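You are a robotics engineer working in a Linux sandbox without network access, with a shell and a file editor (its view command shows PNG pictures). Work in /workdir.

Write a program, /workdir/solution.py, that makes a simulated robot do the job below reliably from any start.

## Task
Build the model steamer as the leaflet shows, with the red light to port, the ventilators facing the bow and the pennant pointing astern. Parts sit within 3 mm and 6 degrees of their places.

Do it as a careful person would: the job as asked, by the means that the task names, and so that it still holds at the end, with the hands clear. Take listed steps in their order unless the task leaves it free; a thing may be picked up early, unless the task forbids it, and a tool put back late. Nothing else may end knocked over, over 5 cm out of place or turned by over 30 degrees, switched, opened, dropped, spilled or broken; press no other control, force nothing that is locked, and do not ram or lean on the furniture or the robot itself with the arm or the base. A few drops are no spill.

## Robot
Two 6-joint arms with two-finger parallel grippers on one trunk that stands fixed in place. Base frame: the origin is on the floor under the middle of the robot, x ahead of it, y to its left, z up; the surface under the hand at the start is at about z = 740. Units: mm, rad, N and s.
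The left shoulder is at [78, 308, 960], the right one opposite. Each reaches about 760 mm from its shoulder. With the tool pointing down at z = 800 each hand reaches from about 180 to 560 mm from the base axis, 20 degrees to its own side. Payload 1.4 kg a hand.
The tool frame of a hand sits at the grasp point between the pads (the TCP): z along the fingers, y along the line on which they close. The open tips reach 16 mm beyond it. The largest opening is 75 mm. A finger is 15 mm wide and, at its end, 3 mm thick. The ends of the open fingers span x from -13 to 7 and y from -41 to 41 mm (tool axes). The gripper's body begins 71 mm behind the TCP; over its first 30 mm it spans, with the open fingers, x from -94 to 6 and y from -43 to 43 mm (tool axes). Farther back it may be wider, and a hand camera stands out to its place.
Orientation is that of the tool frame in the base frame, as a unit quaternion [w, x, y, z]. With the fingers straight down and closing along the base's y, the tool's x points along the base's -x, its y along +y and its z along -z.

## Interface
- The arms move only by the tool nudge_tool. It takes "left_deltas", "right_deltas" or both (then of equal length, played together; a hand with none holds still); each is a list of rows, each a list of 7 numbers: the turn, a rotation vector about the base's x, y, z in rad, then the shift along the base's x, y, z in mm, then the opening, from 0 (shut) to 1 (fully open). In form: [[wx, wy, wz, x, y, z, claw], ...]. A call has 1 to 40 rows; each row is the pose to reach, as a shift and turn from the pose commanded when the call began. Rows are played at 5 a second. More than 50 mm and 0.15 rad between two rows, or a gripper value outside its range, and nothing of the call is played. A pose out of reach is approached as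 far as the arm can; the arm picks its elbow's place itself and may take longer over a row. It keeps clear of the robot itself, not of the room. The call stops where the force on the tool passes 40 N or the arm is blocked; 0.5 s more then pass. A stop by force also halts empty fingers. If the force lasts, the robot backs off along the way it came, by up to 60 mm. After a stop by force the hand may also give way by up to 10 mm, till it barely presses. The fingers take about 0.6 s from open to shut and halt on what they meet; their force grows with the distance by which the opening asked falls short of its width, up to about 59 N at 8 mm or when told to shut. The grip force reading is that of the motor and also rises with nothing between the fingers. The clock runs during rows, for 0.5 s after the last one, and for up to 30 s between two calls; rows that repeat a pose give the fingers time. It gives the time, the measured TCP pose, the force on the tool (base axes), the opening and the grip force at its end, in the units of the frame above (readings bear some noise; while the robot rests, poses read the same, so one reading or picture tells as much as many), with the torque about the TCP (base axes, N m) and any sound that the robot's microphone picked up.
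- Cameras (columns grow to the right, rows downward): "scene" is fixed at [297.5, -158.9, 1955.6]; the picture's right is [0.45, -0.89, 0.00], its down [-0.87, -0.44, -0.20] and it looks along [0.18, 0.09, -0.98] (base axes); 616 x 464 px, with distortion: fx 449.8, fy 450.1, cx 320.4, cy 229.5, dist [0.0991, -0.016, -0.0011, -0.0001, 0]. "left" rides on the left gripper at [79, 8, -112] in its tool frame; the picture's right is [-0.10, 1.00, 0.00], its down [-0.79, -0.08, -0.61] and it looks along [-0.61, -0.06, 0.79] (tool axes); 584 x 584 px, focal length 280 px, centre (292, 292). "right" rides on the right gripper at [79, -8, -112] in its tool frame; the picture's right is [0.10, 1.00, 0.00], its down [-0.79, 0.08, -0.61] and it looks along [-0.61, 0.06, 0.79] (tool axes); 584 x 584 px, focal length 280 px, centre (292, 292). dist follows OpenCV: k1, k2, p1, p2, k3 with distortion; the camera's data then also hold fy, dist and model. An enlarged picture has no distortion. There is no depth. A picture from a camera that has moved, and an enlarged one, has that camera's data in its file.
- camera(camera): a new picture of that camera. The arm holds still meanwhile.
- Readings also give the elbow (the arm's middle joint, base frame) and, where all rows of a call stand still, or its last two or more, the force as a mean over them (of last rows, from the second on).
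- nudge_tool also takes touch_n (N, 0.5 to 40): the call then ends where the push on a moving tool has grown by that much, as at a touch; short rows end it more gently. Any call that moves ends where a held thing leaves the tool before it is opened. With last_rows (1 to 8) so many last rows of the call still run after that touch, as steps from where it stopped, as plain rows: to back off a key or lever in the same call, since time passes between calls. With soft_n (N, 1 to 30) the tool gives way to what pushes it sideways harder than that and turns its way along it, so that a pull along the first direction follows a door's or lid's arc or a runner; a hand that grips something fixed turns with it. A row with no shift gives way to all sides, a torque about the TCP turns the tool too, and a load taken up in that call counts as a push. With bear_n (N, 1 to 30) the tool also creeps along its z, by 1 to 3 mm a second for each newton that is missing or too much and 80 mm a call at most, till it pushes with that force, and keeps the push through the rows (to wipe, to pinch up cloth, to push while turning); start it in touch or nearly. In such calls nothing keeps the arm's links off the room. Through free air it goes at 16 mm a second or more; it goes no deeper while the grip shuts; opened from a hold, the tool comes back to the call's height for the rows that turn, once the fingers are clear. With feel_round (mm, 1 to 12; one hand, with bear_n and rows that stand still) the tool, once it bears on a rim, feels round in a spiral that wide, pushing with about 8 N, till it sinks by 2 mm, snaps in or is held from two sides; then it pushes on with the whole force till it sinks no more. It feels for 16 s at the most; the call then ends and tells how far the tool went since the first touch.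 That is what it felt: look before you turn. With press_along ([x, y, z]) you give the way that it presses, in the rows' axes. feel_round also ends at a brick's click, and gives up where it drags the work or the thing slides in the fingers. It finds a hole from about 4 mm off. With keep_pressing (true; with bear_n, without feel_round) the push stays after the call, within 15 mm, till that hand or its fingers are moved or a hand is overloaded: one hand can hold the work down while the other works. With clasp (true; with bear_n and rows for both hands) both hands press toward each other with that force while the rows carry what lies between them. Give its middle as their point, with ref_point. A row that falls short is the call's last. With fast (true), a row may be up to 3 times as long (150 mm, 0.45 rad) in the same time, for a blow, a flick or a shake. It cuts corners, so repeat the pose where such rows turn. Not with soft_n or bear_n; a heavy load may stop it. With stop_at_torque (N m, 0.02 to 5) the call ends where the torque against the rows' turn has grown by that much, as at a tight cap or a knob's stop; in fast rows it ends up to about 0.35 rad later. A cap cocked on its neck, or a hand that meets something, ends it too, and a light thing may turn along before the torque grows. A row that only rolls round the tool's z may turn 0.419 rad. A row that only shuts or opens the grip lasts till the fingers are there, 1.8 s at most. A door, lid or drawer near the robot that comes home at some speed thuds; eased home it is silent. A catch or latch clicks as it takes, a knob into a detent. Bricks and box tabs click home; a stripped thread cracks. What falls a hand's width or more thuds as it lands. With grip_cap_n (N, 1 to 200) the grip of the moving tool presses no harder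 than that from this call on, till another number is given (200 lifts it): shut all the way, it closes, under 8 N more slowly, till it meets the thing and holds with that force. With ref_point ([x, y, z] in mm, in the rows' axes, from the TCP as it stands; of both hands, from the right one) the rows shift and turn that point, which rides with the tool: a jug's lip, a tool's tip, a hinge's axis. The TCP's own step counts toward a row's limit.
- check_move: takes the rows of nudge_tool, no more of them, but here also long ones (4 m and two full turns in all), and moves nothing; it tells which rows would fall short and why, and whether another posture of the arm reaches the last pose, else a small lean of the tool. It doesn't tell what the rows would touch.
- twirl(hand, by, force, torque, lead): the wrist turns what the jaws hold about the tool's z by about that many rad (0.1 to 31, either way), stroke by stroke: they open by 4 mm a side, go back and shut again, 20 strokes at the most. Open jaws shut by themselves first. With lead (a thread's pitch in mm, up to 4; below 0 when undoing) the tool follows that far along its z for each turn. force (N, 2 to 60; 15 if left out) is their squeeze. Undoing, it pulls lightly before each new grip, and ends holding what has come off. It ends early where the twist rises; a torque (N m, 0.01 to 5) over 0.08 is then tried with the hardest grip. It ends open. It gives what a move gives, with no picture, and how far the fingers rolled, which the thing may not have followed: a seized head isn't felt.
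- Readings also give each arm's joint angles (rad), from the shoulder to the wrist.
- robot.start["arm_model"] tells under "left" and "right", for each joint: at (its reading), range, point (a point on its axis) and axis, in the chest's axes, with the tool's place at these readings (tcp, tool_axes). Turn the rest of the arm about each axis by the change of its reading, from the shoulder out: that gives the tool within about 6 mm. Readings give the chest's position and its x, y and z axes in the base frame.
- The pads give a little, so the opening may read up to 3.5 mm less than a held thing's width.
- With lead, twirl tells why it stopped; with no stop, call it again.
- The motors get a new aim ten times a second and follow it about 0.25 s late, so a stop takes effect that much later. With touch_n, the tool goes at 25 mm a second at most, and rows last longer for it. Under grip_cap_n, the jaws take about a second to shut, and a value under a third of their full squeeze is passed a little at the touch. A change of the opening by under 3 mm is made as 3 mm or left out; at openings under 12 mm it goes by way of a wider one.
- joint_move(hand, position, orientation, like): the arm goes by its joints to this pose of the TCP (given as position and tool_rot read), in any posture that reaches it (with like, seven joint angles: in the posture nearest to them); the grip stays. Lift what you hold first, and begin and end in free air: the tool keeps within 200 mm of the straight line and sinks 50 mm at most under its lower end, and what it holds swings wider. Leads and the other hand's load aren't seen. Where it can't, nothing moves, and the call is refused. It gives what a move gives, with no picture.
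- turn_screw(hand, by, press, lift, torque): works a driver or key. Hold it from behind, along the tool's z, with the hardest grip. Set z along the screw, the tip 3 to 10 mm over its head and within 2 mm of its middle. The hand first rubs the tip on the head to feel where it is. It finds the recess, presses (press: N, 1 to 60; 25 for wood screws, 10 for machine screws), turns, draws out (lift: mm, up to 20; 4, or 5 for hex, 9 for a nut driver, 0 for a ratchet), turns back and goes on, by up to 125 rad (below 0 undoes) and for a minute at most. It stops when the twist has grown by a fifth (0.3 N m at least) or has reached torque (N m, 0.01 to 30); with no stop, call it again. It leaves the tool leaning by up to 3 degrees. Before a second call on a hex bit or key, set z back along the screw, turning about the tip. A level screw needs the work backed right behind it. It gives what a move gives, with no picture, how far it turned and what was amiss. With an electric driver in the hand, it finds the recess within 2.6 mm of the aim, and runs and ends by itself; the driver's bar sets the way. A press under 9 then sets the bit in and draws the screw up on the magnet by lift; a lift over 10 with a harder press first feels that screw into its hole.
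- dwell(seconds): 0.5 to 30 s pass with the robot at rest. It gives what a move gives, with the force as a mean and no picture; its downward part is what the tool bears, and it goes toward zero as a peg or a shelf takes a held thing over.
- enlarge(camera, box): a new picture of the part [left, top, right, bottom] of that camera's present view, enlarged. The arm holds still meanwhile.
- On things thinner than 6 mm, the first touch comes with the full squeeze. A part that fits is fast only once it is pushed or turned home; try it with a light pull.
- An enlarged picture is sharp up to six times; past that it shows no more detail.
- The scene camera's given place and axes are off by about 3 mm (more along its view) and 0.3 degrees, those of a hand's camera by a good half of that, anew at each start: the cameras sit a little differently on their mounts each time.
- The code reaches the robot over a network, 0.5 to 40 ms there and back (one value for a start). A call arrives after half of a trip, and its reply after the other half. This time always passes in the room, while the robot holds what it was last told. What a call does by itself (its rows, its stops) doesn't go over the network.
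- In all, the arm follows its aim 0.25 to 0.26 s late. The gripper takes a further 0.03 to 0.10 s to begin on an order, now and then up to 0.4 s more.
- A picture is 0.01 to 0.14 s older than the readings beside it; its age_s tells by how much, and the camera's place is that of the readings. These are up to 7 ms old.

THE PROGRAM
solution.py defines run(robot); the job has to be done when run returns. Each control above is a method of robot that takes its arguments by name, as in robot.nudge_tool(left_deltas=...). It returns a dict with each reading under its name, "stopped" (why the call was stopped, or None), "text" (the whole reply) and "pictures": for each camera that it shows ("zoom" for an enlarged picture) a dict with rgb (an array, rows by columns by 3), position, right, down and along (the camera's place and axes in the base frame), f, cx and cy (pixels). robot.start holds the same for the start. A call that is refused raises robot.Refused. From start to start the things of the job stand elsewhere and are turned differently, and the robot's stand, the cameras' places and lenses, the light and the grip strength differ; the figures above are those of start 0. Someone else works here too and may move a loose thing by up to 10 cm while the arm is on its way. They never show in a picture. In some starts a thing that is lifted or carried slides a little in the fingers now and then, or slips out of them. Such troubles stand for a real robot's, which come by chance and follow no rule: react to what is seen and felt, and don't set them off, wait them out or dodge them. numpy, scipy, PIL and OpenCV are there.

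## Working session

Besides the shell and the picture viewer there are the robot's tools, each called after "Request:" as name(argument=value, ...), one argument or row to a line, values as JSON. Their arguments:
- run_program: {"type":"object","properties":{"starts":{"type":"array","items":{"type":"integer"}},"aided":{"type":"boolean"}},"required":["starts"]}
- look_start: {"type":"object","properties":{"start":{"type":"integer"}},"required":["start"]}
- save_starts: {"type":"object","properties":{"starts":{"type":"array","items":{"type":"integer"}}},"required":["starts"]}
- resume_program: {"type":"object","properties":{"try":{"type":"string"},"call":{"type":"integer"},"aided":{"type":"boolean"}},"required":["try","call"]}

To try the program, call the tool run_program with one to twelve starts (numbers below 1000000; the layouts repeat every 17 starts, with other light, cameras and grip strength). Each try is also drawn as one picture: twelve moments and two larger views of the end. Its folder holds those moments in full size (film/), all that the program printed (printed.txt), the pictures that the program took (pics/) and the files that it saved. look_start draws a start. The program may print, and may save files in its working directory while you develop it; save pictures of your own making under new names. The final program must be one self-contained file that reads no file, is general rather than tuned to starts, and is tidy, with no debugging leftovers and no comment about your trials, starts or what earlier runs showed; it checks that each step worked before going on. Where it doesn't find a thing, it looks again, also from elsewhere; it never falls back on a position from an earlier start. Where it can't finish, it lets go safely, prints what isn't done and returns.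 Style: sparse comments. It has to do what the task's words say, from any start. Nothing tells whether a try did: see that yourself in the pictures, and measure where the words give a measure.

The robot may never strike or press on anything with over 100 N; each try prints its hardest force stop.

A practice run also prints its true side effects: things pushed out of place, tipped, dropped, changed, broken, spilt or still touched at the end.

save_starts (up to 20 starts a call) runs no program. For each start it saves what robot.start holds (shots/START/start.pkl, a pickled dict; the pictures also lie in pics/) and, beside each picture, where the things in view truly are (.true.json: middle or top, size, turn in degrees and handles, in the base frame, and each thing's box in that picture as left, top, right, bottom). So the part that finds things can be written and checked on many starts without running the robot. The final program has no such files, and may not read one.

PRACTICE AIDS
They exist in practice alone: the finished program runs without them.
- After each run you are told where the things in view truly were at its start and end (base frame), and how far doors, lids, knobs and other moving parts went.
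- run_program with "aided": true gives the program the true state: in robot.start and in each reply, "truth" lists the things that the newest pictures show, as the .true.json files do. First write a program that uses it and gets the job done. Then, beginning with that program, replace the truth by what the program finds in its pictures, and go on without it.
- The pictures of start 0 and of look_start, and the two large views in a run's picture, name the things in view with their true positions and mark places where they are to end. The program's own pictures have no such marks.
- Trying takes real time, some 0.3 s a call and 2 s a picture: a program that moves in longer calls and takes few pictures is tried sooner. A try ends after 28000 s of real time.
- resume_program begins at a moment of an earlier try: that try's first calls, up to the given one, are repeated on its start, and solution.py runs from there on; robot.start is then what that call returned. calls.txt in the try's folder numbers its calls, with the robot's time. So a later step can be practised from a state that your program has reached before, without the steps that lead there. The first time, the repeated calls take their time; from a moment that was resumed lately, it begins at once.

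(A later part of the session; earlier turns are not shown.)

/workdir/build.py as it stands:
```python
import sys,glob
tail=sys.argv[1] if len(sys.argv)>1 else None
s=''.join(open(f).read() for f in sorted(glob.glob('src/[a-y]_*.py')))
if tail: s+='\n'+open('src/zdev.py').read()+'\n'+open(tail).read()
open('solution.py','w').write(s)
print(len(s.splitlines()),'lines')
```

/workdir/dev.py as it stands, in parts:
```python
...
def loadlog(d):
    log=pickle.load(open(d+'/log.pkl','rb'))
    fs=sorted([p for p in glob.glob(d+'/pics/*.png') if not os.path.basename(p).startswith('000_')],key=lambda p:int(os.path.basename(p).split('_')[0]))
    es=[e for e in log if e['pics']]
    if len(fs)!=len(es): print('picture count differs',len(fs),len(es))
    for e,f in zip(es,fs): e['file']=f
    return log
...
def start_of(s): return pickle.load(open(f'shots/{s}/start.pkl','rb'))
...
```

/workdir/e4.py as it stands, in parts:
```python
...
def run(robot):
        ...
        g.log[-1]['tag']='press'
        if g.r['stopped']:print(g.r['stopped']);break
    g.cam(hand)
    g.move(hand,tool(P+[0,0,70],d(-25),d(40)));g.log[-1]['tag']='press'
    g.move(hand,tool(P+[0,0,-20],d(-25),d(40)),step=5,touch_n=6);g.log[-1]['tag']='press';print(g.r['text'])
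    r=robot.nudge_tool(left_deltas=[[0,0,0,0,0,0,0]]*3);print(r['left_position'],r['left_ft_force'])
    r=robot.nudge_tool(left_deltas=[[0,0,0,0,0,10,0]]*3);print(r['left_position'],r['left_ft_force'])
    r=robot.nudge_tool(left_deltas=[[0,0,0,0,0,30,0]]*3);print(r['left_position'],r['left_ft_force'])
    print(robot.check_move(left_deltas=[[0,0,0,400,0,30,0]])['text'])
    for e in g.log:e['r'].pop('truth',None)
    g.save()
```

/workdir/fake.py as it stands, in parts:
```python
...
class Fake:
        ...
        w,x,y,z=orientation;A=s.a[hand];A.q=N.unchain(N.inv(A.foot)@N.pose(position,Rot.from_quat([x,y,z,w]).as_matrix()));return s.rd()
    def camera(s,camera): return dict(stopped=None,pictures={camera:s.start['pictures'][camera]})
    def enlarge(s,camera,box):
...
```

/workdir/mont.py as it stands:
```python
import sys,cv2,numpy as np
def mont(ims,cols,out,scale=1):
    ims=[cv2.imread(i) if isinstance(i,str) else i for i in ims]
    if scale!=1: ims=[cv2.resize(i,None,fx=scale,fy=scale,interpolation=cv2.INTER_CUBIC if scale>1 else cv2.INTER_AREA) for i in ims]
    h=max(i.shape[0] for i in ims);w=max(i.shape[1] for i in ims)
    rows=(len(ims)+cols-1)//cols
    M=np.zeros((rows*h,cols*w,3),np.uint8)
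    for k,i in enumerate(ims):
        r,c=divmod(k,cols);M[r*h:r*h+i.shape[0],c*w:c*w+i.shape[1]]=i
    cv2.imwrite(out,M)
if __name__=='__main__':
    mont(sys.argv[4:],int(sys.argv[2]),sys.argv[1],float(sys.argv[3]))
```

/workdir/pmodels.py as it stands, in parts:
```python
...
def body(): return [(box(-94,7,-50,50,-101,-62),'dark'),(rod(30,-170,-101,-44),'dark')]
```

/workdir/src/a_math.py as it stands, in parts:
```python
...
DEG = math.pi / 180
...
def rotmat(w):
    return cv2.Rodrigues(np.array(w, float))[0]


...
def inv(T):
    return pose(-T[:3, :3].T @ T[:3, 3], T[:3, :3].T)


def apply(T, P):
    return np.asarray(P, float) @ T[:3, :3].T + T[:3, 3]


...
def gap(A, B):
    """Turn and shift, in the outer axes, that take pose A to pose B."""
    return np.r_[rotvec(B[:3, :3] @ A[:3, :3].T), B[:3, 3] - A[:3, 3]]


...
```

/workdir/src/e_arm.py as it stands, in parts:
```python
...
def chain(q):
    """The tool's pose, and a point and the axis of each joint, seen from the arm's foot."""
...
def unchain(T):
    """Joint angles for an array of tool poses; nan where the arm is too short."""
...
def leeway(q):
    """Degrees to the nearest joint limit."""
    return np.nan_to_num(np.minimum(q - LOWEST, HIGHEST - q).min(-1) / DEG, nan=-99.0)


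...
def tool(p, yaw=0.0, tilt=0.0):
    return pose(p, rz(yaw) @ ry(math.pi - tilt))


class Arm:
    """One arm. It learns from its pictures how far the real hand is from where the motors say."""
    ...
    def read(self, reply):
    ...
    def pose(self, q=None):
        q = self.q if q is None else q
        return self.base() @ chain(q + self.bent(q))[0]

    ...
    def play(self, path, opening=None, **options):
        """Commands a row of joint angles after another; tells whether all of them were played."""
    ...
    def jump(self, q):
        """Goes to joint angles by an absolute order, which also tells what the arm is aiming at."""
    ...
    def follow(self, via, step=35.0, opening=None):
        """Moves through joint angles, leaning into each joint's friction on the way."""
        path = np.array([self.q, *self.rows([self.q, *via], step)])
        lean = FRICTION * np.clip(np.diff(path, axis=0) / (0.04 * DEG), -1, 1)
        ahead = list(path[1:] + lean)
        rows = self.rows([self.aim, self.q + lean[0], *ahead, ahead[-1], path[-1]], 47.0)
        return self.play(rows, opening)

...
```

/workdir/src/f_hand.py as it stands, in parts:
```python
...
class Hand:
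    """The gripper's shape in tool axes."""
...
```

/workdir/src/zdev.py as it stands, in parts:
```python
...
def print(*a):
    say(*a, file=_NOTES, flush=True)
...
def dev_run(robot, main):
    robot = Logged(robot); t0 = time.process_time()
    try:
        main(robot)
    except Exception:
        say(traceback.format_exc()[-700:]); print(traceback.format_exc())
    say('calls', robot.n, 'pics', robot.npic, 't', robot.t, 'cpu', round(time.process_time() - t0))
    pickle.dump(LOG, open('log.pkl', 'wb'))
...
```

```bash
cd /workdir && cat > ctl.py <<'E'
from dev import *
def plays(d,s):
    log=pickle.load(open(d+'/log.pkl','rb'));st=start_of(s%17)
    A={h:Arm(NS(start=st),h,None) for h in('left','right')};aim={};out=[]
    for e in log:
        if e['call']=='joint_move':
            h=e['kw']['hand'];w,*v=e['kw']['orientation'];aim[h]=inv(A[h].foot)@pose(e['kw']['position'],Rotation.from_quat([*v,w]).as_matrix());A[h].read(e['r'])
        if e['call']=='nudge_tool':
            h='left' if 'left_deltas' in e['kw'] else 'right';a=A[h];q0=a.q.copy();a.read(e['r'])
            Ts=np.array([pose(aim[h][:3,3]+r[3:6],rotmat(r[:3])@aim[h][:3,:3]) for r in np.array(e['kw'][h+'_deltas'])])
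            out.append(NS(n=e['n'],h=h,q0=q0/DEG,q1=a.q/DEG,a0=unchain(aim[h])/DEG,path=unchain(Ts)/DEG,w=a.width,claw=e['kw'][h+'_deltas'][-1][6],d=d))
            aim[h]=Ts[-1]
    return out
E
cat > t39.py <<'E'
from ctl import *
P=plays('runs/012_start16',16)+plays('runs/012_start3',3)
taps=[p for p in P if 4<=len(p.path)<=7 and np.abs(p.path[-1]-p.path[-2]).max()<1e-3 and not (p.d.endswith('16') and p.n>557)]
print(len(taps))
for j in range(6):
    rows=[]
    for p in taps:
        dev=p.path[:,j]-p.q0[j];a=dev[np.abs(dev).argmax()];w=dev[-1]
        if abs(w)>1e-2: rows.append((np.sign(w),abs(a),abs(w),(p.q1[j]-p.q0[j])*np.sign(w),len(p.path),p.claw==0))
    rows=np.array(rows)
    print('joint',j,len(rows))
    for s in(1,-1):
        r=rows[rows[:,0]==s];r=r[r[:,1].argsort()]
        print('  ',s,' '.join(f'{a:.2f}>{m:.2f}'+("" if n==4 else f"({n:.0f})") for _,a,w,m,n,c in r))
    idle=np.array([p.q1[j]-p.q0[j] for p in taps if abs(p.path[-1,j]-p.q0[j])<=1e-2]);print('   idle',np.percentile(np.abs(idle),[50,90,100]))
E
python3 t39.py
```

```text
171
joint 0 9
   1 0.66>0.08 1.11>0.19 1.14>0.34 1.16>0.27 1.24>0.14 1.48>0.47 20.18>19.66(7)
   -1 1.00>0.19 1.26>0.41
   idle [0.04 0.1  0.19]
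joint 1 79
   1 1.28>0.11 1.30>0.10 1.31>-0.05 1.38>0.03 1.39>0.39 1.45>0.30 1.53>0.37 1.75>0.92 1.77>0.85 1.77>0.59 1.81>0.40 1.83>0.58 1.90>0.70 1.90>0.70(6) 1.93>0.06 2.14>0.55 2.26>0.63 2.36>0.79 2.64>1.26
   -1 1.15>-0.01 1.15>-0.01 1.17>-0.03 1.33>0.08 1.34>0.10 1.36>0.05 1.41>-0.08 1.41>0.07 1.45>-0.02 1.49>0.08 1.53>0.37 1.53>0.31 1.54>0.02 1.54>-0.00 1.58>0.16 1.58>0.53 1.58>0.23 1.59>0.05 1.60>0.32 1.61>0.31 1.61>0.08 1.62>0.24 1.66>0.10 1.68>0.13 1.68>0.22 1.69>0.23 1.72>0.69 1.74>0.11 1.77>0.12 1.86>0.16 1.86>0.03 1.87>0.58 1.87>0.10 1.90>0.05 1.91>0.11 1.91>0.39 1.93>0.26 1.93>0.91 1.93>0.82 1.94>0.56 1.95>0.11 1.96>0.49 1.98>0.12 1.99>0.39 2.03>0.32 2.08>0.50 2.18>1.00 2.19>0.32 2.20>0.61 2.23>0.35 2.41>1.04 2.43>0.52 2.44>0.29 2.44>1.03 2.47>0.87 2.48>1.04 2.61>1.05 2.62>1.48 2.96>1.15 6.80>5.94(7)
   idle [0.03 0.19 0.37]
joint 2 45
   1 1.69>0.62 1.98>0.72 2.17>0.71 2.18>1.00 2.25>1.92 6.08>5.58(7)
   -1 1.30>0.53 1.32>-0.11 1.50>-0.00 1.59>-0.16 1.68>0.33 1.71>0.40 1.75>0.04 1.95>0.30 2.13>1.28 2.22>-0.48 2.25>0.55 2.26>-1.03 2.28>0.82 2.32>0.27 2.38>0.80 2.41>0.51 2.52>-0.70 2.53>-0.59 2.55>0.28 2.58>0.83 2.60>-0.50 2.60>1.13 2.62>0.82 2.68>2.24(6) 2.76>0.52 2.89>0.41 2.97>-0.43 3.00>0.89 3.00>0.70 3.00>0.99 3.00>0.71 3.00>0.58 3.00>0.03 3.00>0.14 3.00>0.79 3.00>0.59 3.00>-0.18 3.00>0.35 3.00>-0.02
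   idle [0.22 0.89 2.51]
joint 3 72
   1 0.76>0.04 0.79>0.21 0.93>-0.59 0.95>-0.17 0.97>0.27 1.03>0.10 1.04>0.08 1.05>0.21 1.07>0.01 1.08>0.27 1.22>0.02 1.25>0.07 1.34>0.74(6) 1.38>0.03 1.52>0.47 1.80>0.59 1.82>0.80 9.64>8.57(7)
   -1 0.71>0.17 0.77>0.11 0.77>0.18 0.77>0.14 0.79>0.30 0.81>-0.07 0.81>0.72 0.83>0.13 0.83>0.43 0.84>0.52 0.86>0.39 0.87>0.55 0.96>0.53 0.99>0.67 1.02>0.60 1.06>0.61 1.06>0.43 1.08>0.25 1.08>0.66 1.15>0.72 1.17>0.78 1.30>1.15 1.30>0.57 1.36>0.27 1.36>0.95 1.38>0.84 1.39>0.89 1.42>0.97 1.43>0.49 1.44>1.37 1.46>0.85 1.47>0.70 1.51>0.76 1.51>0.72 1.54>0.76 1.58>0.79 1.59>1.21 1.59>0.93 1.67>0.93 1.69>-0.20 1.71>-0.07 1.72>1.35 1.82>0.60 1.83>0.56 1.95>1.07 2.00>0.18 2.00>0.67 2.16>0.17 2.17>0.30 2.20>0.37 2.21>-0.60 2.30>0.76 2.48>0.19 2.82>0.94
   idle [0.18 0.65 1.38]
joint 4 98
   1 0.69>0.06(7) 0.73>0.12 0.75>0.30 0.77>0.12 0.80>0.13 0.81>0.24 0.84>0.23 0.85>-0.00 0.85>0.27 0.88>0.09 0.89>0.28 0.89>0.30 0.89>0.41 0.90>0.25 0.90>0.40 0.93>0.14 0.93>0.46 0.96>0.10 0.98>0.60 0.99>0.43 1.01>0.56 1.04>0.30 1.05>0.25 1.08>0.51 1.09>0.04 1.11>0.55 1.13>0.27 1.16>0.32 1.20>0.58 1.20>0.41 1.22>0.49 1.23>0.37 1.23>0.60 1.26>0.26 1.28>0.43 1.36>0.36 1.42>0.77 1.43>0.44 1.56>0.54 1.65>0.87 1.68>0.72 1.85>0.61 2.05>0.77 2.12>0.98
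   -1 0.72>0.27 0.73>0.35 0.73>0.02 0.74>0.17 0.77>0.40 0.77>0.22 0.81>0.31 0.82>0.24 0.83>0.21(6) 0.83>0.08 0.86>0.22 0.87>0.28 0.88>-0.09 0.88>0.20 0.89>0.38 0.90>0.33 0.90>0.31 0.92>0.32 0.92>0.23 0.94>0.30 0.95>0.02 0.98>0.28 0.98>0.17 1.01>0.48 1.05>0.40 1.06>0.31 1.07>0.26 1.08>-0.02 1.12>0.19 1.13>0.62 1.16>0.44 1.19>0.44 1.21>0.51 1.24>0.15 1.24>0.19 1.27>0.07 1.27>0.18 1.28>0.61 1.29>0.32 1.33>0.11 1.36>0.02 1.40>0.87 1.43>0.57 1.44>0.44 1.49>0.69 1.55>0.55 1.56>0.50 1.56>0.40 1.60>0.91 1.63>0.58 1.66>0.66 1.67>0.52 1.91>0.44 2.70>1.11
   idle [0.02 0.11 0.3 ]
joint 5 108
   1 0.40>-0.01 0.50>0.16 0.51>0.14 0.56>0.01 0.56>-0.08 0.57>0.22 0.60>0.14 0.61>0.08 0.62>-0.12 0.63>0.01 0.64>0.20 0.64>0.27 0.66>0.13(7) 0.67>0.29 0.69>0.23 0.71>0.06 0.71>0.19 0.72>0.07 0.72>0.22 0.76>0.23 0.77>0.14 0.81>0.28 0.83>0.06 0.85>0.25 0.85>0.18 0.89>0.18 0.91>0.16 0.94>0.31 0.95>0.41 1.00>0.32 1.01>0.36 1.02>0.24 1.03>0.50 1.04>0.13 1.06>0.24 1.09>0.22 1.13>0.46 1.21>0.29 1.24>0.60 1.27>0.71 1.27>0.41 1.28>0.53 1.30>0.50 1.31>0.56 1.31>0.62 1.32>0.54 1.34>0.63 1.35>0.67 1.40>0.60 1.42>0.71 1.47>0.28 1.47>0.26 1.49>0.58 1.51>0.46 1.54>0.64 1.68>0.66 1.68>0.85 1.68>0.65 1.70>0.60 1.71>0.62 1.79>0.85
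   -1 0.48>0.01 0.51>0.29 0.54>0.19 0.57>0.10(6) 0.57>0.25 0.68>0.23 0.69>0.27 0.70>0.15 0.70>0.39 0.70>0.44 0.72>0.13 0.72>0.29 0.73>0.37 0.73>0.10 0.74>0.29 0.75>0.21 0.76>0.25 0.79>0.17 0.82>0.20 0.86>0.24 0.86>0.39 0.88>0.63 0.89>0.44 0.93>0.27 0.96>0.17 0.96>0.51 0.97>0.40 0.99>0.52 1.02>0.65 1.10>0.51 1.11>0.32 1.12>0.45 1.12>0.55 1.15>0.13 1.30>0.57 1.32>0.74 1.34>0.60 1.47>0.94 1.50>0.60 1.52>0.91 1.53>0.51 1.62>0.59 1.70>1.00 1.71>1.00 1.72>0.92 1.82>1.00 2.04>1.02
   idle [0.03 0.09 0.23]
```

```bash
cd /workdir && cat > t40.py <<'E'
from ctl import *
def show(P,a,b):
    for p in P:
        if a<=p.n<=b:
            dev=p.path-p.q0;k=np.abs(dev).argmax(0);pk=dev[k,range(6)]
            print(p.n,len(p.path),'q',p.q0.round(0),'a0',p.a0-p.q0,'peak',pk,'dq',p.q1-p.q0,'end',p.path[-1]-p.q1)
np.set_printoptions(precision=1,linewidth=220,formatter={'float':lambda v:f'{v:5.2f}' if abs(v)<10 else f'{v:.0f}'})
show(plays('runs/012_start3',3),31,58)
print();show(plays('runs/012_start16',16),438,456)
E
python3 t40.py | sed 's/  */ /g'
```

```text
31 4 q [65 66 49 33 18 17] a0 [-0.05 0.60 -0.39 -0.04 0.10 -0.01] peak [ 0.00 1.83 0.00 -1.83 1.04 -0.00] dq [ 0.05 0.58 -0.01 -0.56 0.30 0.02] end [-0.05 -0.16 0.01 0.17 -0.08 -0.02]
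32 1 q [65 67 49 32 19 17] a0 [-0.05 -0.16 0.01 0.17 -0.08 -0.02] peak [-0.05 -0.16 0.01 0.17 -0.08 -0.02] dq [ 0.02 -0.01 0.03 0.04 0.10 -0.08] end [-0.06 -0.16 -0.02 0.13 -0.18 0.05]
33 9 q [65 67 49 32 19 17] a0 [-0.06 -0.16 -0.02 0.13 -0.18 0.05] peak [-0.05 -2.57 -3.00 4.61 -0.04 -0.06] dq [-0.18 -0.92 -1.70 4.72 -0.18 -0.03] end [ 0.16 -0.85 -0.58 -0.66 0.17 0.01]
36 24 q [65 66 48 37 19 17] a0 [ 0.16 -0.85 -0.58 -0.66 0.17 0.01] peak [-49 -17 -13 32 -48 -90] dq [-48 -8.92 -12 32 -47 -89] end [-0.21 -0.77 0.30 -0.75 -0.45 -0.31]
39 7 q [17 57 36 69 -28 -72] a0 [-0.21 -0.77 0.30 -0.75 -0.45 -0.31] peak [-0.57 -1.87 5.15 -5.30 -1.52 -0.86] dq [-0.04 -1.27 5.58 -4.77 -0.68 -0.16] end [-0.25 0.20 -1.15 0.02 -0.29 -0.32]
42 4 q [17 56 41 64 -29 -72] a0 [-0.25 0.20 -1.15 0.02 -0.29 -0.32] peak [-0.00 0.00 -2.62 -1.69 1.65 -0.00] dq [-0.07 0.18 -0.82 0.20 0.87 -0.01] end [ 0.07 -0.18 0.16 -0.59 -0.31 0.01]
43 4 q [17 56 40 65 -28 -72] a0 [ 0.07 -0.18 0.16 -0.59 -0.31 0.01] peak [-0.00 0.00 -0.00 -2.21 -1.24 -0.00] dq [-0.07 0.27 -0.86 0.60 -0.19 0.05] end [ 0.07 -0.27 0.86 -1.06 -0.24 -0.05]
44 4 q [17 56 39 65 -28 -72] a0 [ 0.07 -0.27 0.86 -1.06 -0.24 -0.05] peak [-0.00 0.00 -0.00 -2.48 -1.33 -0.70] dq [ 0.00 0.14 0.30 -0.19 -0.11 -0.15] end [-0.00 -0.14 -0.30 -0.23 -0.29 0.06]
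45 4 q [17 56 40 65 -28 -72] a0 [-0.00 -0.14 -0.30 -0.23 -0.29 0.06] peak [-0.00 0.00 -1.59 -2.00 -1.27 0.00] dq [ 0.07 0.37 0.16 -0.67 -0.07 0.09] end [-0.07 -0.37 -0.45 0.44 -0.23 -0.09]
46 4 q [17 57 40 64 -28 -72] a0 [-0.07 -0.37 -0.45 0.44 -0.23 -0.09] peak [-0.00 -2.03 -0.00 0.00 -0.00 1.34] dq [ 0.02 -0.32 0.07 0.42 0.07 0.63] end [-0.02 -0.28 -0.07 -0.42 -0.07 -0.21]
47 4 q [17 56 40 65 -28 -72] a0 [-0.02 -0.28 -0.07 -0.42 -0.07 -0.21] peak [-0.00 0.00 -2.53 0.00 -0.00 -1.34] dq [ 0.02 -0.19 0.59 -0.25 0.22 -0.60] end [-0.02 0.19 -1.10 0.25 -0.22 0.12]
48 4 q [17 56 41 64 -28 -72] a0 [-0.02 0.19 -1.10 0.25 -0.22 0.12] peak [-0.00 0.00 -3.00 0.00 -1.12 -0.00] dq [-0.03 0.15 -0.14 -0.09 -0.19 -0.02] end [ 0.03 -0.15 -0.57 0.09 0.02 0.02]
49 4 q [17 56 40 64 -28 -72] a0 [ 0.03 -0.15 -0.57 0.09 0.02 0.02] peak [-0.00 -1.62 -2.97 0.00 -0.00 -0.00] dq [ 0.10 -0.24 0.43 -0.27 0.30 0.13] end [-0.10 -0.07 -0.84 0.27 -0.30 -0.13]
50 4 q [17 56 41 64 -28 -72] a0 [-0.10 -0.07 -0.84 0.27 -0.30 -0.13] peak [-0.00 -1.66 -3.00 0.00 -0.00 -0.00] dq [-0.01 -0.10 0.18 -0.18 0.18 -0.09] end [ 0.01 -0.19 -0.64 0.18 -0.18 0.09]
51 4 q [17 56 41 64 -28 -72] a0 [ 0.01 -0.19 -0.64 0.18 -0.18 0.09] peak [-0.00 -1.87 -3.00 0.00 -1.36 -0.00] dq [-0.04 -0.58 -0.35 0.37 -0.02 0.01] end [ 0.04 0.28 -0.03 -0.37 -0.26 -0.01]
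53 12 q [17 55 41 64 -28 -72] a0 [ 0.04 0.28 -0.03 -0.37 -0.26 -0.01] peak [-0.00 1.85 -0.00 0.00 -0.00 -0.00] dq [-0.05 1.28 -0.92 0.99 0.14 -0.06] end [ 0.05 -0.24 0.92 -0.99 -0.14 0.06]
54 22 q [17 57 40 65 -28 -72] a0 [ 0.05 -0.24 0.92 -0.99 -0.14 0.06] peak [ 0.03 -2.50 12 -11 -1.20 0.13] dq [-0.25 -4.58 9.88 -7.71 -1.12 0.57] end [ 0.27 2.87 1.55 -3.14 0.47 -0.49]
55 11 q [16 52 50 58 -29 -72] a0 [ 0.27 2.87 1.55 -3.14 0.47 -0.49] peak [ 0.64 4.29 3.41 -4.19 1.60 -0.97] dq [ 0.10 0.41 1.51 -2.21 -0.29 -0.15] end [ 0.17 2.84 0.96 -1.27 1.17 -0.33]
56 11 q [17 52 51 55 -29 -72] a0 [ 0.17 2.84 0.96 -1.27 1.17 -0.33] peak [ 0.54 4.63 2.35 -1.27 2.69 -0.79] dq [ 0.01 0.17 -0.23 0.10 -0.00 -0.00] end [ 0.17 3.42 1.64 -0.66 1.98 -0.29]
57 11 q [17 53 51 55 -29 -72] a0 [ 0.17 3.42 1.64 -0.66 1.98 -0.29] peak [ 0.54 5.60 3.25 1.13 3.89 -0.75] dq [-0.07 -0.02 0.32 -0.14 0.02 0.01] end [ 0.25 4.57 2.00 0.55 3.16 -0.27]
58 11 q [17 52 51 55 -29 -72] a0 [ 0.25 4.57 2.00 0.55 3.16 -0.27] peak [ 0.62 7.89 4.29 3.42 6.27 -0.68] dq [ 0.05 0.31 -0.21 0.16 0.08 0.16] end [ 0.21 6.54 3.56 2.54 5.48 -0.35]

439 27 q [-23 30 109 39 23 82] a0 [ 0.00 -0.17 -0.14 0.38 0.02 -0.00] peak [-7.36 25 -64 22 -36 -109] dq [-6.87 24 -62 21 -36 -109] end [-0.21 0.21 -0.83 0.41 -0.18 -0.24]
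442 7 q [-30 54 47 60 -13 -27] a0 [-0.21 0.21 -0.83 0.41 -0.18 -0.24] peak [-0.59 0.94 3.53 -3.51 -1.41 -1.06] dq [-0.33 0.48 2.70 -2.77 -0.75 -0.70] end [ 0.02 -0.34 0.11 -0.19 -0.11 0.01]
445 5 q [-31 54 50 57 -14 -27] a0 [ 0.02 -0.34 0.11 -0.19 -0.11 0.01] peak [ 0.00 0.00 -0.00 -1.02 0.00 -1.60] dq [ 0.07 0.00 0.10 -0.32 0.10 -1.20] end [-0.07 -0.00 -0.10 -0.14 -0.10 -0.01]
446 4 q [-30 54 50 56 -14 -28] a0 [-0.07 -0.00 -0.10 -0.14 -0.10 -0.01] peak [-0.00 0.00 -0.00 -0.81 0.00 -0.89] dq [ 0.04 0.02 -0.32 0.07 0.02 -0.44] end [-0.04 -0.02 0.32 -0.27 -0.02 0.12]
447 4 q [-30 54 49 57 -14 -29] a0 [-0.04 -0.02 0.32 -0.27 -0.02 0.12] peak [ 0.00 0.00 -0.00 0.00 0.85 1.13] dq [ 0.03 0.01 -0.08 0.14 0.27 0.46] end [-0.03 -0.01 0.08 -0.14 -0.06 -0.00]
448 4 q [-30 54 49 57 -13 -28] a0 [-0.03 -0.01 0.08 -0.14 -0.06 -0.00] peak [ 0.00 1.31 -0.00 -0.81 0.00 0.00] dq [ 0.12 -0.05 0.92 -0.72 -0.00 0.06] end [-0.12 0.22 -0.92 0.59 0.00 -0.06]
449 4 q [-30 54 50 56 -13 -28] a0 [-0.12 0.22 -0.92 0.59 0.00 -0.06] peak [ 0.00 -1.74 -0.00 -0.71 1.05 0.00] dq [ 0.01 -0.11 0.11 -0.17 0.25 0.04] end [-0.01 -0.13 -0.11 0.03 0.07 -0.04]
450 4 q [-30 54 50 56 -13 -28] a0 [-0.01 -0.13 -0.11 0.03 0.07 -0.04] peak [ 0.00 -1.77 -0.00 0.00 0.00 -0.96] dq [ 0.06 -0.12 -0.12 0.08 0.02 -0.17] end [-0.06 -0.08 0.12 -0.08 -0.02 -0.19]
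451 4 q [-30 54 50 56 -13 -28] a0 [-0.06 -0.08 0.12 -0.08 -0.02 -0.19] peak [ 0.00 0.00 -0.00 0.00 0.89 0.00] dq [-0.03 0.00 0.00 0.02 0.30 -0.03] end [ 0.03 -0.00 -0.00 -0.02 -0.08 0.03]
452 4 q [-30 54 50 56 -13 -29] a0 [ 0.03 -0.00 -0.00 -0.02 -0.08 0.03] peak [ 0.00 0.00 -0.00 0.00 0.00 1.40] dq [-0.08 0.00 0.03 0.09 -0.09 0.60] end [ 0.08 -0.00 -0.03 -0.09 0.09 -0.06]
453 4 q [-30 54 50 56 -13 -28] a0 [ 0.08 -0.00 -0.03 -0.09 0.09 -0.06] peak [ 0.00 0.00 -0.00 -0.84 0.00 1.20] dq [-0.09 -0.08 0.16 -0.54 -0.04 0.60] end [ 0.09 0.08 -0.16 0.25 0.04 0.22]
454 4 q [-30 54 50 55 -13 -27] a0 [ 0.09 0.08 -0.16 0.25 0.04 0.22] peak [ 0.00 0.00 -0.00 0.00 0.00 1.52] dq [-0.12 0.07 -0.39 0.50 -0.03 0.81] end [ 0.12 -0.07 0.39 -0.50 0.03 0.33]
456 11 q [-31 54 50 56 -13 -26] a0 [ 0.12 -0.07 0.39 -0.50 0.03 0.33] peak [ 0.00 1.77 -0.00 0.00 0.00 0.00] dq [ 0.03 0.66 -0.32 0.24 0.00 -0.02] end [-0.03 0.31 0.32 -0.24 -0.00 0.02]
```

```bash
cd /workdir && cat > t41.py <<'E'
from ctl import *
np.set_printoptions(precision=2,linewidth=220)
for d,s,a,b in (('runs/012_start3',3,42,53),('runs/012_start16',16,445,456)):
    log=pickle.load(open(d+'/log.pkl','rb'));A={h:Arm(NS(start=start_of(s)),h,None) for h in('left','right')};last=None
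    for e in log:
        if e['call']=='nudge_tool' and a<=e['n']<=b:
            h='left' if 'left_deltas' in e['kw'] else 'right';r=e['r'];arm=A[h]
            j,sd=r[h+'_joint angles'],-arm.side
            q=np.array([sd*j[0],j[1],j[3],j[4],sd*(j[5]-math.pi/2),sd*j[6]])
            w,*xyz=r[h+'_tool_rot'];told=pose(r[h+'_position'],Rotation.from_quat([*xyz,w]).as_matrix())
            g=gap(arm.foot@chain(q)[0],told);arm.read(r)
            print(e['n'],q/DEG,'fused-raw',(arm.q-q)/DEG,'told-fk',g[:3]/DEG,g[3:],r[h+'_position'],r[h+'_elbow'])
E
python3 t41.py
```

```text
42 [ 16.67  55.69  40.28  64.52 -27.89 -72.19] fused-raw [ 0.03  0.03  0.01 -0.01 -0.02 -0.01] told-fk [0.02 0.03 0.06] [-0.11  0.29 -0.3 ] [580.5, -101.2, 911.4] [288.0, -232.0, 1109.0]
43 [ 16.62  55.98  39.42  65.09 -28.12 -72.19] fused-raw [0.02 0.01 0.01 0.02 0.03 0.04] told-fk [-0.1   0.1  -0.08] [-0.14  0.08 -0.16] [580.8, -101.2, 913.1] [288.9, -231.9, 1107.9]
44 [ 16.62  56.09  39.71  64.92 -28.18 -72.31] fused-raw [ 0.02  0.04  0.02 -0.   -0.03  0.  ] told-fk [0.07 0.04 0.02] [-0.2   0.23 -0.46] [580.4, -101.0, 910.4] [288.9, -232.1, 1106.9]
45 [ 16.67  56.49  39.88  64.23 -28.29 -72.19] fused-raw [ 0.04  0.01  0.01  0.01  0.01 -0.02] told-fk [-0.07  0.02  0.1 ] [-0.14  0.28 -0.12] [581.8, -99.6, 906.9] [290.0, -231.3, 1106.1]
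46 [ 16.67  56.21  39.99  64.69 -28.18 -71.62] fused-raw [ 0.06 -0.02 -0.04 -0.03 -0.03  0.03] told-fk [ 0.06 -0.01  0.  ] [0.08 0.76 0.52] [579.8, -100.0, 908.9] [288.9, -231.1, 1107.1]
47 [ 16.79  55.98  40.51  64.4  -28.01 -72.19] fused-raw [-0.03  0.02  0.03  0.    0.01  0.  ] told-fk [ 0.   -0.04 -0.08] [-0.03 -0.39 -0.36] [579.5, -100.7, 907.6] [289.1, -230.8, 1108.0]
48 [ 16.67  56.21  40.39  64.29 -28.18 -72.19] fused-raw [ 0.05 -0.06 -0.    0.02 -0.01 -0.01] told-fk [ 0.02 -0.11  0.07] [-0.27  0.49  0.59] [580.1, -100.2, 907.3] [288.9, -231.0, 1107.0]
49 [ 16.79  55.92  40.79  64.   -27.89 -72.08] fused-raw [ 0.03 -0.01  0.03  0.04  0.    0.  ] told-fk [-0.03  0.01  0.03] [-0.41  0.23 -0.09] [579.8, -100.2, 907.2] [287.8, -231.1, 1108.0]
50 [ 16.79  55.81  41.02  63.88 -27.72 -72.19] fused-raw [ 0.02 -0.   -0.02 -0.03  0.01  0.03] told-fk [-0.01 -0.04 -0.07] [0.14 0.26 0.17] [580.4, -100.7, 907.3] [287.8, -231.1, 1108.0]
51 [ 16.79  55.18  40.62  64.23 -27.72 -72.19] fused-raw [-0.02  0.05  0.03 -0.01 -0.01  0.04] told-fk [ 0.06  0.05 -0.13] [-0.08 -0.2  -0.64] [580.7, -101.0, 914.2] [286.8, -232.1, 1111.0]
53 [ 16.67  56.49  39.71  65.2  -27.6  -72.19] fused-raw [ 0.04  0.02  0.02  0.01  0.02 -0.02] told-fk [-0.07  0.    0.07] [-0.26  0.31 -0.29] [579.2, -102.4, 906.1] [290.2, -231.0, 1105.9]
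445 [-30.48  54.2   49.79  56.49 -13.71 -28.42] fused-raw [ 0.01 -0.01 -0.01 -0.01 -0.03 -0.01] told-fk [ 0.03 -0.07  0.05] [0.16 0.14 0.18] [526.8, 47.6, 873.9] [262.1, 181.2, 1114.0]
446 [-30.42  54.2   49.5   56.61 -13.71 -28.88] fused-raw [-0.    0.01 -0.04 -0.05 -0.    0.01] told-fk [-0.02 -0.05 -0.03] [ 0.38 -0.21  0.2 ] [527.9, 47.0, 875.3] [262.0, 180.9, 1114.9]
447 [-30.42  54.2   49.39  56.72 -13.42 -28.42] fused-raw [ 0.03  0.02 -0.01 -0.03 -0.02  0.01] told-fk [ 0.01 -0.06  0.02] [ 0.28  0.27 -0.13] [527.4, 47.1, 875.4] [262.0, 181.9, 1114.1]
448 [-30.31  54.2   50.31  55.98 -13.42 -28.3 ] fused-raw [ 0.03 -0.03 -0.01 -0.   -0.02 -0.04] told-fk [-0.03 -0.1   0.15] [0.21 0.28 0.33] [527.2, 48.5, 871.7] [262.0, 181.9, 1114.1]
449 [-30.31  54.09  50.42  55.81 -13.19 -28.3 ] fused-raw [ 0.05 -0.03 -0.01 -0.    0.   -0.  ] told-fk [-0.07 -0.06  0.04] [0.28 0.37 0.34] [527.3, 47.8, 872.2] [262.0, 182.1, 1114.9]
450 [-30.19  53.92  50.31  55.92 -13.19 -28.48] fused-raw [-0.    0.02 -0.02 -0.04  0.02 -0.  ] told-fk [-0.08 -0.02 -0.03] [ 0.14 -0.2  -0.09] [527.9, 47.9, 873.8] [261.9, 183.1, 1115.1]
451 [-30.19  53.92  50.31  55.92 -12.9  -28.48] fused-raw [-0.03  0.02 -0.01 -0.02  0.04 -0.03] told-fk [-0.07  0.07  0.02] [-0.07 -0.46 -0.11] [527.3, 46.9, 873.7] [261.9, 182.1, 1114.9]
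452 [-30.31  53.92  50.31  55.98 -12.9  -27.9 ] fused-raw [ 0.    0.02  0.02  0.01 -0.05 -0.  ] told-fk [0.15 0.01 0.06] [-0.05  0.21 -0.28] [526.6, 47.2, 873.5] [261.9, 182.1, 1114.9]
453 [-30.42  53.92  50.48  55.41 -13.02 -27.27] fused-raw [ 0.03 -0.06  0.    0.04  0.03 -0.04] told-fk [-0.1   0.04  0.1 ] [-0.04  0.21  0.51] [527.7, 46.2, 873.9] [261.0, 182.2, 1116.1]
454 [-30.48  53.92  50.08  55.92 -13.02 -26.53] fused-raw [-0.03  0.01  0.02  0.03 -0.01  0.03] told-fk [ 0.09  0.07 -0.1 ] [-0.3  -0.13 -0.18] [526.8, 46.2, 874.9] [260.9, 182.0, 1115.0]
456 [-30.48  54.6   49.79  56.21 -13.02 -26.53] fused-raw [ 0.   -0.02 -0.02 -0.02 -0.    0.02] told-fk [-0.03 -0.07 -0.04] [ 0.2  -0.05  0.29] [526.4, 46.8, 870.5] [263.2, 181.0, 1112.9]
```

```bash
cd /workdir && cat > x3.py <<'E'
def main(robot):
    hand=Hand();arms=[Arm(robot,h,hand) for h in('left','right')];out=dict(taps=[],checks=[])
    for arm in arms:
        arm.jump(arm.q)
        arm.follow([unchain(inv(arm.foot)@tool((180,560*arm.side,1040),62*DEG*arm.side,15*DEG))])
    arm=arms[0];rng=np.random.default_rng(1)
    for q3 in (35,50,70,100):
        q0=np.array([-10,70-q3*.62,q3,80-q3*.25,15,20])*DEG
        arm.follow([q0])
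        for j,amp in ((0,0),(5,1.5),(4,1.2),(3,1.2),(1,1.7),(0,1.0),(2,1.6)):
            for k in range(8):
                b=arm.q.copy();p=np.zeros(6);p[j]=amp*DEG*(-1)**k
                a0=arm.aim-b
                arm.play([b,b+p,b,b]);out['taps'].append((q3,j,p[j],a0,arm.q-b))
    q0=np.array([-25,10,100,60,0,0])*DEG;arm.follow([q0]);arm.jump(q0)
    n=0
    while n<260:
        T=tool((rng.uniform(270,420),rng.uniform(-300,480),rng.uniform(790,850)),rng.uniform(-130,80)*DEG,rng.uniform(-30,70)*DEG)
        q=unchain(inv(arm.foot)@T)
        if leeway(q)<0 or T[2,3]+T[2,:3]@(-94,0,-57)<765: continue
        n+=1;o=chain(q0)[0]
        r=robot.check_move(left_deltas=[[*gap(o,chain(q0+(q-q0)*k/4)[0]).tolist(),1] for k in (1,2,3,4)])
        out['checks'].append((q,{k:v for k,v in r.items() if k!='pictures'}))
    pickle.dump(out,open('out.pkl','wb'))
def run(robot): dev_run(robot,main)
E
python3 - <<'E'
s=open('fake.py').read()
if 'check_move' not in s:
    s=s.replace("    def camera(","    def check_move(s,**kw): return dict(stopped=None,text='')\n    def camera(");open('fake.py','w').write(s)
E
python3 build.py x3.py && python3 fake.py 0
```

```text
1803 lines
calls 494 pics 0 t 310.90000000000134 cpu 0
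```

Request:
run_program(
  starts=[0],
  aided=true,
)

```text
start 0: the program ran to its end; ended at 332 s after 494 calls; force stops 0; side effects: none; picture: runs/013_start0/film.png
truly, at the start (base frame, mm): long saloon middle [384.0, 247.0, 764.0], turned 47.0 degrees; boat deck middle [440.0, -360.0, 768.0], turned -90.0 degrees; wheelhouse middle [539.0, 388.0, 759.0], turned 3.0 degrees; stern cabin middle [466.0, 117.0, 761.0], turned 74.0 degrees; funnel middle [626.0, 358.0, 774.0], turned -105.0 degrees; brass binnacle middle [561.0, 220.0, 760.0], turned 176.0 degrees; capstan middle [641.0, 214.0, 759.0], turned 83.0 degrees; red side light middle [640.0, -380.0, 759.0], turned -72.0 degrees; cowl ventilator middle [534.0, -374.0, 772.0], turned -53.0 degrees; lifeboat middle [396.0, 19.0, 761.0], turned -101.0 degrees; hatch cover middle [353.0, 111.0, 758.0], turned 10.0 degrees; green side light middle [545.0, -484.0, 749.0], turned 107.0 degrees; cowl ventilator middle [531.0, -442.0, 772.0], turned 147.0 degrees; lifeboat middle [408.0, -158.0, 761.0], turned -180.0 degrees; hatch cover middle [368.0, -57.0, 758.0], turned -83.0 degrees; foremast middle [340.0, -310.0, 826.0], turned -90.0 degrees
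truly, at the end (base frame, mm): long saloon middle [384.0, 247.0, 764.0], turned 47.0 degrees; boat deck middle [440.0, -360.0, 768.0], turned -90.0 degrees; wheelhouse middle [539.0, 388.0, 759.0], turned 3.0 degrees; stern cabin middle [466.0, 117.0, 761.0], turned 74.0 degrees; funnel middle [626.0, 358.0, 774.0], turned -105.0 degrees; brass binnacle middle [561.0, 220.0, 760.0], turned 176.0 degrees; capstan middle [641.0, 214.0, 759.0], turned 83.0 degrees; red side light middle [640.0, -380.0, 759.0], turned -72.0 degrees; cowl ventilator middle [534.0, -374.0, 772.0], turned -53.0 degrees; lifeboat middle [396.0, 19.0, 761.0], turned -101.0 degrees; hatch cover middle [353.0, 111.0, 758.0], turned 10.0 degrees; green side light middle [545.0, -484.0, 749.0], turned 107.0 degrees; cowl ventilator middle [531.0, -442.0, 772.0], turned 147.0 degrees; lifeboat middle [408.0, -158.0, 761.0], turned -180.0 degrees; hatch cover middle [368.0, -57.0, 758.0], turned -83.0 degrees; foremast middle [340.0, -310.0, 826.0], turned -90.0 degrees
calls 494 pics 0 t 323.5 cpu 1
```

```bash
cd /workdir && cat > t42.py <<'E'
from dev import *
import collections,re
o=pickle.load(open('runs/013_start0/out.pkl','rb'))
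G=collections.defaultdict(list)
for q3,j,p,a0,dq in o['taps']: G[q3,j,round(abs(p)/DEG,1)].append(dq/DEG*(np.sign(p) or 1))
for k,v in G.items(): v=np.array(v)[1:];print(k,'mean',v.mean(0),'sd',v.std(0))
C=collections.Counter(re.sub(r'[\d.]+','#',r['text'])[:260] for q,r in o['checks'])
for k,v in C.most_common(12): print(v,k)
print([k for k in o['checks'][0][1] if k!='truth'])
E
python3 t42.py
```

```text
(35, 0, np.float64(0.0)) mean [-0.02  0.04  0.12 -0.07  0.    0.  ] sd [0.02 0.06 0.22 0.1  0.01 0.01]
(35, 5, np.float64(1.5)) mean [-0.   -0.08 -0.14 -0.02 -0.02  0.32] sd [0.05 0.1  0.49 0.31 0.03 0.08]
(35, 4, np.float64(1.2)) mean [ 0.06  0.19 -0.12  0.08  0.29  0.03] sd [0.01 0.07 0.53 0.23 0.09 0.04]
(35, 3, np.float64(1.2)) mean [-0.   -0.1   0.21 -0.01  0.03 -0.01] sd [0.05 0.37 0.66 0.34 0.07 0.02]
(35, 1, np.float64(1.7)) mean [ 0.03  0.34 -0.09 -0.04  0.06 -0.  ] sd [0.07 0.43 0.91 0.49 0.05 0.03]
(35, 0, np.float64(1.0)) mean [ 0.12 -0.07  0.55 -0.21 -0.02 -0.03] sd [0.07 0.44 0.67 0.36 0.02 0.03]
(35, 2, np.float64(1.6)) mean [-0.01  0.09 -0.29  0.08 -0.02 -0.01] sd [0.04 0.38 1.02 0.41 0.02 0.02]
(50, 0, np.float64(0.0)) mean [ 0.  0. -0.  0. -0.  0.] sd [0.01 0.01 0.   0.01 0.   0.  ]
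(50, 5, np.float64(1.5)) mean [-0.02 -0.    0.03  0.03 -0.02  0.36] sd [0.05 0.03 0.12 0.08 0.03 0.1 ]
(50, 4, np.float64(1.2)) mean [ 0.02 -0.    0.08  0.02  0.25 -0.04] sd [0.07 0.02 0.26 0.15 0.07 0.05]
(50, 3, np.float64(1.2)) mean [-0.02  0.02 -0.13  0.23 -0.02 -0.04] sd [0.04 0.05 0.16 0.18 0.02 0.06]
(50, 1, np.float64(1.7)) mean [-0.05  0.2   0.1  -0.13 -0.02 -0.02] sd [0.08 0.29 0.5  0.42 0.03 0.03]
(50, 0, np.float64(1.0)) mean [ 0.14 -0.01 -0.01  0.02  0.01  0.01] sd [0.05 0.03 0.09 0.07 0.03 0.04]
(50, 2, np.float64(1.6)) mean [0.   0.08 0.06 0.12 0.03 0.04] sd [0.11 0.2  0.72 0.26 0.03 0.07]
(70, 0, np.float64(0.0)) mean [ 0.01  0.   -0.01  0.   -0.    0.  ] sd [0.02 0.01 0.01 0.   0.   0.01]
(70, 5, np.float64(1.5)) mean [ 0.01  0.01  0.01 -0.    0.02  0.29] sd [0.06 0.03 0.06 0.12 0.04 0.1 ]
(70, 4, np.float64(1.2)) mean [ 0.06  0.   -0.01  0.01  0.24  0.06] sd [0.05 0.03 0.09 0.09 0.16 0.04]
(70, 3, np.float64(1.2)) mean [-0.05 -0.    0.06  0.22 -0.01 -0.  ] sd [0.04 0.02 0.08 0.14 0.01 0.01]
(70, 1, np.float64(1.7)) mean [ 0.01  0.31 -0.01 -0.07 -0.01 -0.  ] sd [0.07 0.27 0.19 0.21 0.03 0.02]
(70, 0, np.float64(1.0)) mean [ 0.12  0.   -0.01  0.01 -0.   -0.01] sd [0.1  0.01 0.02 0.02 0.01 0.02]
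(70, 2, np.float64(1.6)) mean [ 0.03 -0.01  0.44  0.01 -0.02 -0.05] sd [0.09 0.06 0.4  0.27 0.04 0.04]
(100, 0, np.float64(0.0)) mean [-0.    0.   -0.01  0.01  0.   -0.  ] sd [0.01 0.   0.01 0.02 0.   0.  ]
(100, 5, np.float64(1.5)) mean [-0.02 -0.01  0.01 -0.01 -0.03  0.34] sd [0.02 0.02 0.02 0.03 0.03 0.16]
(100, 4, np.float64(1.2)) mean [ 0.08  0.   -0.01  0.01  0.26  0.01] sd [0.03 0.03 0.03 0.03 0.05 0.05]
(100, 3, np.float64(1.2)) mean [-0.01  0.01 -0.    0.25  0.    0.02] sd [0.05 0.03 0.05 0.08 0.02 0.03]
(100, 1, np.float64(1.7)) mean [-0.02  0.43 -0.03  0.02 -0.02 -0.02] sd [0.07 0.32 0.07 0.08 0.01 0.03]
(100, 0, np.float64(1.0)) mean [ 0.13 -0.01  0.01  0.01 -0.01 -0.  ] sd [0.07 0.02 0.02 0.01 0.01 0.05]
(100, 2, np.float64(1.6)) mean [-0.02 -0.    0.55 -0.   -0.02 -0.04] sd [0.05 0.06 0.34 0.12 0.02 0.04]
248 every row is in reach
5 left hand would fall short: row # (row #: the arm would meet the robot's body; short by # mm and # rad; no clear posture reaches the last pose from here; it does with the tool turned by [-#, #, -#] rad about the base axes)
3 left hand would fall short: row # (row #: the arm would meet the robot's body; short by # mm and # rad; no clear posture reaches the last pose from here; it does with the tool turned by [-#, #, #] rad about the base axes)
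2 left hand would fall short: row # (row #: the arm would meet the robot's body; short by # mm and # rad; no clear posture reaches the last pose from here; it does with the tool turned by [#, #, #] rad about the base axes)
1 left hand would fall short: row # (row #: the arm would meet the robot's body; short by # mm and # rad; no clear posture reaches the last pose from here)
1 left hand would fall short: row # (row #: the arm would meet the robot's body; short by # mm and # rad; no clear posture reaches the last pose from here; it does with the tool turned by [#, -#, #] rad about the base axes)
['stopped', 'text', 'every row is in reach']
```

```bash
cd /workdir && cat > t43.py <<'E'
from dev import *
o=pickle.load(open('runs/013_start0/out.pkl','rb'));H=Hand();foot=pose((60,300,960))
rows=[]
for q,r in o['checks']:
    T,pts,ax=chain(q);T=foot@T;pts=apply(foot,pts);B=apply(T,H.body.points)
    bad='fall short' in r['text'];b=B[np.hypot(B[:,0],B[:,1]).argmin()]
    rows.append((min(np.hypot(*b[:2]),np.hypot(*pts[3,:2])-30,np.hypot(*pts[4,:2])-30),bad,q/DEG,pts[3],pts[4],b,r['text'].split('short by')[-1][:8] if bad else ''))
rows.sort(key=lambda r:r[0])
np.set_printoptions(precision=0)
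for k,r in enumerate(rows):
    if k<22 or r[1]: print(k,round(r[0]),*r[1:])
ok=np.array([r[2] for r in rows if not r[1]]);print(np.sort(ok[:,2])[-12:])
E
python3 t43.py
```

```text
0 123 False [-74.  41. 121. -39. -35. -20.] [152. -13. 946.] [170. -73. 906.] [127. -63. 897.] 
1 139 True [-76.  40.  96.  17. -47. -55.] [ 160.  -91. 1028.] [ 168. -124.  962.] [106. -90. 829.]  68.0 mm
2 140 True [-63.  25. 135.   1. -54. -68.] [182.  58. 989.] [193.  37. 919.] [132.  47. 781.]  30.0 mm
3 141 False [-51.  10. 125.  25. -20. -43.] [ 236.   79. 1087.] [ 251.   60. 1017.] [134.  46. 924.] 
4 143 True [-53.  16. 135.   2. -19. -33.] [ 217.   89. 1027.] [236.  62. 961.] [126.  68. 858.]  21.0 mm
5 148 True [-67.  38.  97.  49. -43. -96.] [ 215.  -67. 1037.] [213. -62. 963.] [124. -81. 843.]  30.0 mm
6 152 False [-54.  31. 103.  39. -14. -62.] [ 281.    1. 1061.] [287.  -7. 987.] [152.  -6. 921.] 
7 168 False [-52.  36.  95.  45.  -3. -30.] [ 305.  -17. 1058.] [309. -21. 984.] [168.  10. 943.] 
8 168 True [-74.  47.  88.  22. -50. -61.] [ 178. -113. 1009.] [ 186. -140.  941.] [ 123. -114.  807.]  61.0 mm
9 170 False [-41.  10. 129.  35. -24. -75.] [ 264.  121. 1074.] [ 270.  116. 1001.] [156.  65. 915.] 
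10 173 False [-41.   2. 139.  18. -23. -44.] [ 232.  149. 1072.] [ 252.  131. 1004.] [146.  93. 904.] 
11 173 False [-65.  36. 100.  12. -36. -43.] [ 223.  -53. 1038.] [239. -89. 975.] [166. -49. 850.] 
12 176 False [-52.  40.  92.  44.  -6. -58.] [ 315.  -23. 1039.] [318. -26. 965.] [175. -18. 920.] 
13 176 False [ -50.   21.  116.   50.  -19. -108.] [ 267.   49. 1070.] [262.  55. 997.] [172. -37. 919.] 
14 177 False [-56.  32. 103.  48. -34. -95.] [ 268.  -10. 1054.] [266.  -7. 981.] [169. -53. 875.] 
15 178 False [-49.   8. 134.  28. -48. -78.] [ 227.  107. 1063.] [235.  97. 990.] [160.  78. 862.] 
16 178 False [-59.  27. 114.   4.  -6.  -8.] [ 239.    8. 1044.] [261. -28. 984.] [175.  32. 876.] 
17 182 False [-46.   8. 133.   8. -24. -34.] [ 239.  115. 1068.] [ 265.   87. 1005.] [167.  72. 891.] 
18 182 False [-58.  22. 127. -10. -43. -39.] [ 216.   49. 1023.] [241.   8. 967.] [182. -13. 830.] 
19 183 True [-51.   3. 146.  38. -58. -99.] [ 194.  136. 1043.] [188. 143. 969.] [133. 125. 830.]  18.0 mm
20 190 False [-59.  24. 115.  12.   1.   1.] [ 234.   15. 1059.] [253. -16. 995.] [176.  70. 898.] 
21 191 False [-58.  53.  65.  59.  -5. -56.] [ 313. -102. 1058.] [ 316. -106.  984.] [174. -78. 942.] 
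27 203 True [-79.  60.  63.  29. -64. -59.] [ 149. -179. 1010.] [ 156. -214.  945.] [ 120. -186.  944.]  53.0 mm
50 243 True [-25.  -5. 162.  -8.  -9. -15.] [ 195.  237. 1021.] [229. 221. 957.] [119. 212. 855.]  24.0 mm
85 276 True [  2. -12. 163.  -0. -20. -32.] [ 196.  304. 1031.] [232. 305. 966.] [164. 221. 861.]  17.0 mm
144 322 True [ -3.  -8. 165.  -7.  11.  17.] [ 195.  293. 1021.] [233. 291. 958.] [210. 254. 876.]  23.0 mm
175 356 True [ 27.  -4. 162. -13.   1.   2.] [ 193.  368. 1020.] [231. 388. 960.] [149. 324. 852.]  32.0 mm
204 395 True [ 40.  -8. 163. -12.  43.  42.] [ 166.  391. 1024.] [200. 419. 965.] [211. 371. 886.]  18.0 mm
[156. 156. 157. 158. 159. 161. 163. 164. 165. 166. 166. 168.]
```

```bash
cd /workdir && cat > t44.py <<'E'
from dev import *
d=sys.argv[1];log=loadlog(d);ns=[int(a) for a in sys.argv[3:]]
es=[e for e in log if e['pics'] and e['pics']!=['left'] and e['pics']!=['right']]
ims=[]
for n in ns:
    e=min(es,key=lambda e:abs(e['n']-n));im=cv2.imread(e['file']);im=(255*(im/255.)**.75).astype('u1')[::-1,::-1].copy();cv2.putText(im,str(e['n']),(5,25),0,.8,(0,255,255),2);ims.append(im)
mont(ims,3,'v/m.png',float(sys.argv[2]))
E
python3 - <<'E'
from dev import *
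log=loadlog('runs/012_start16')
print([(e['n'],e['pics'][0][0]) for e in log if e['pics'] and e['pics']!=['left'] and e['pics']!=['right'] and (120<e['n']<225 or 490<e['n']<557 or 318<e['n']<350)])
E
python3 t44.py runs/012_start16 0.7 136 184 215 223 501 346
```

```text
[(123, 'z'), (126, 'z'), (135, 'z'), (138, 'z'), (148, 'z'), (153, 'z'), (162, 'z'), (166, 'z'), (169, 'z'), (177, 'z'), (185, 'z'), (189, 'z'), (197, 'z'), (200, 'z'), (203, 'z'), (214, 'z'), (224, 'z'), (322, 'z'), (335, 'z'), (338, 'z'), (346, 'z'), (491, 'z'), (495, 'z'), (502, 'z'), (505, 'z'), (508, 'z'), (519, 'z'), (527, 'z'), (530, 'z'), (539, 'z'), (542, 'z'), (545, 'z'), (549, 'z')]
```

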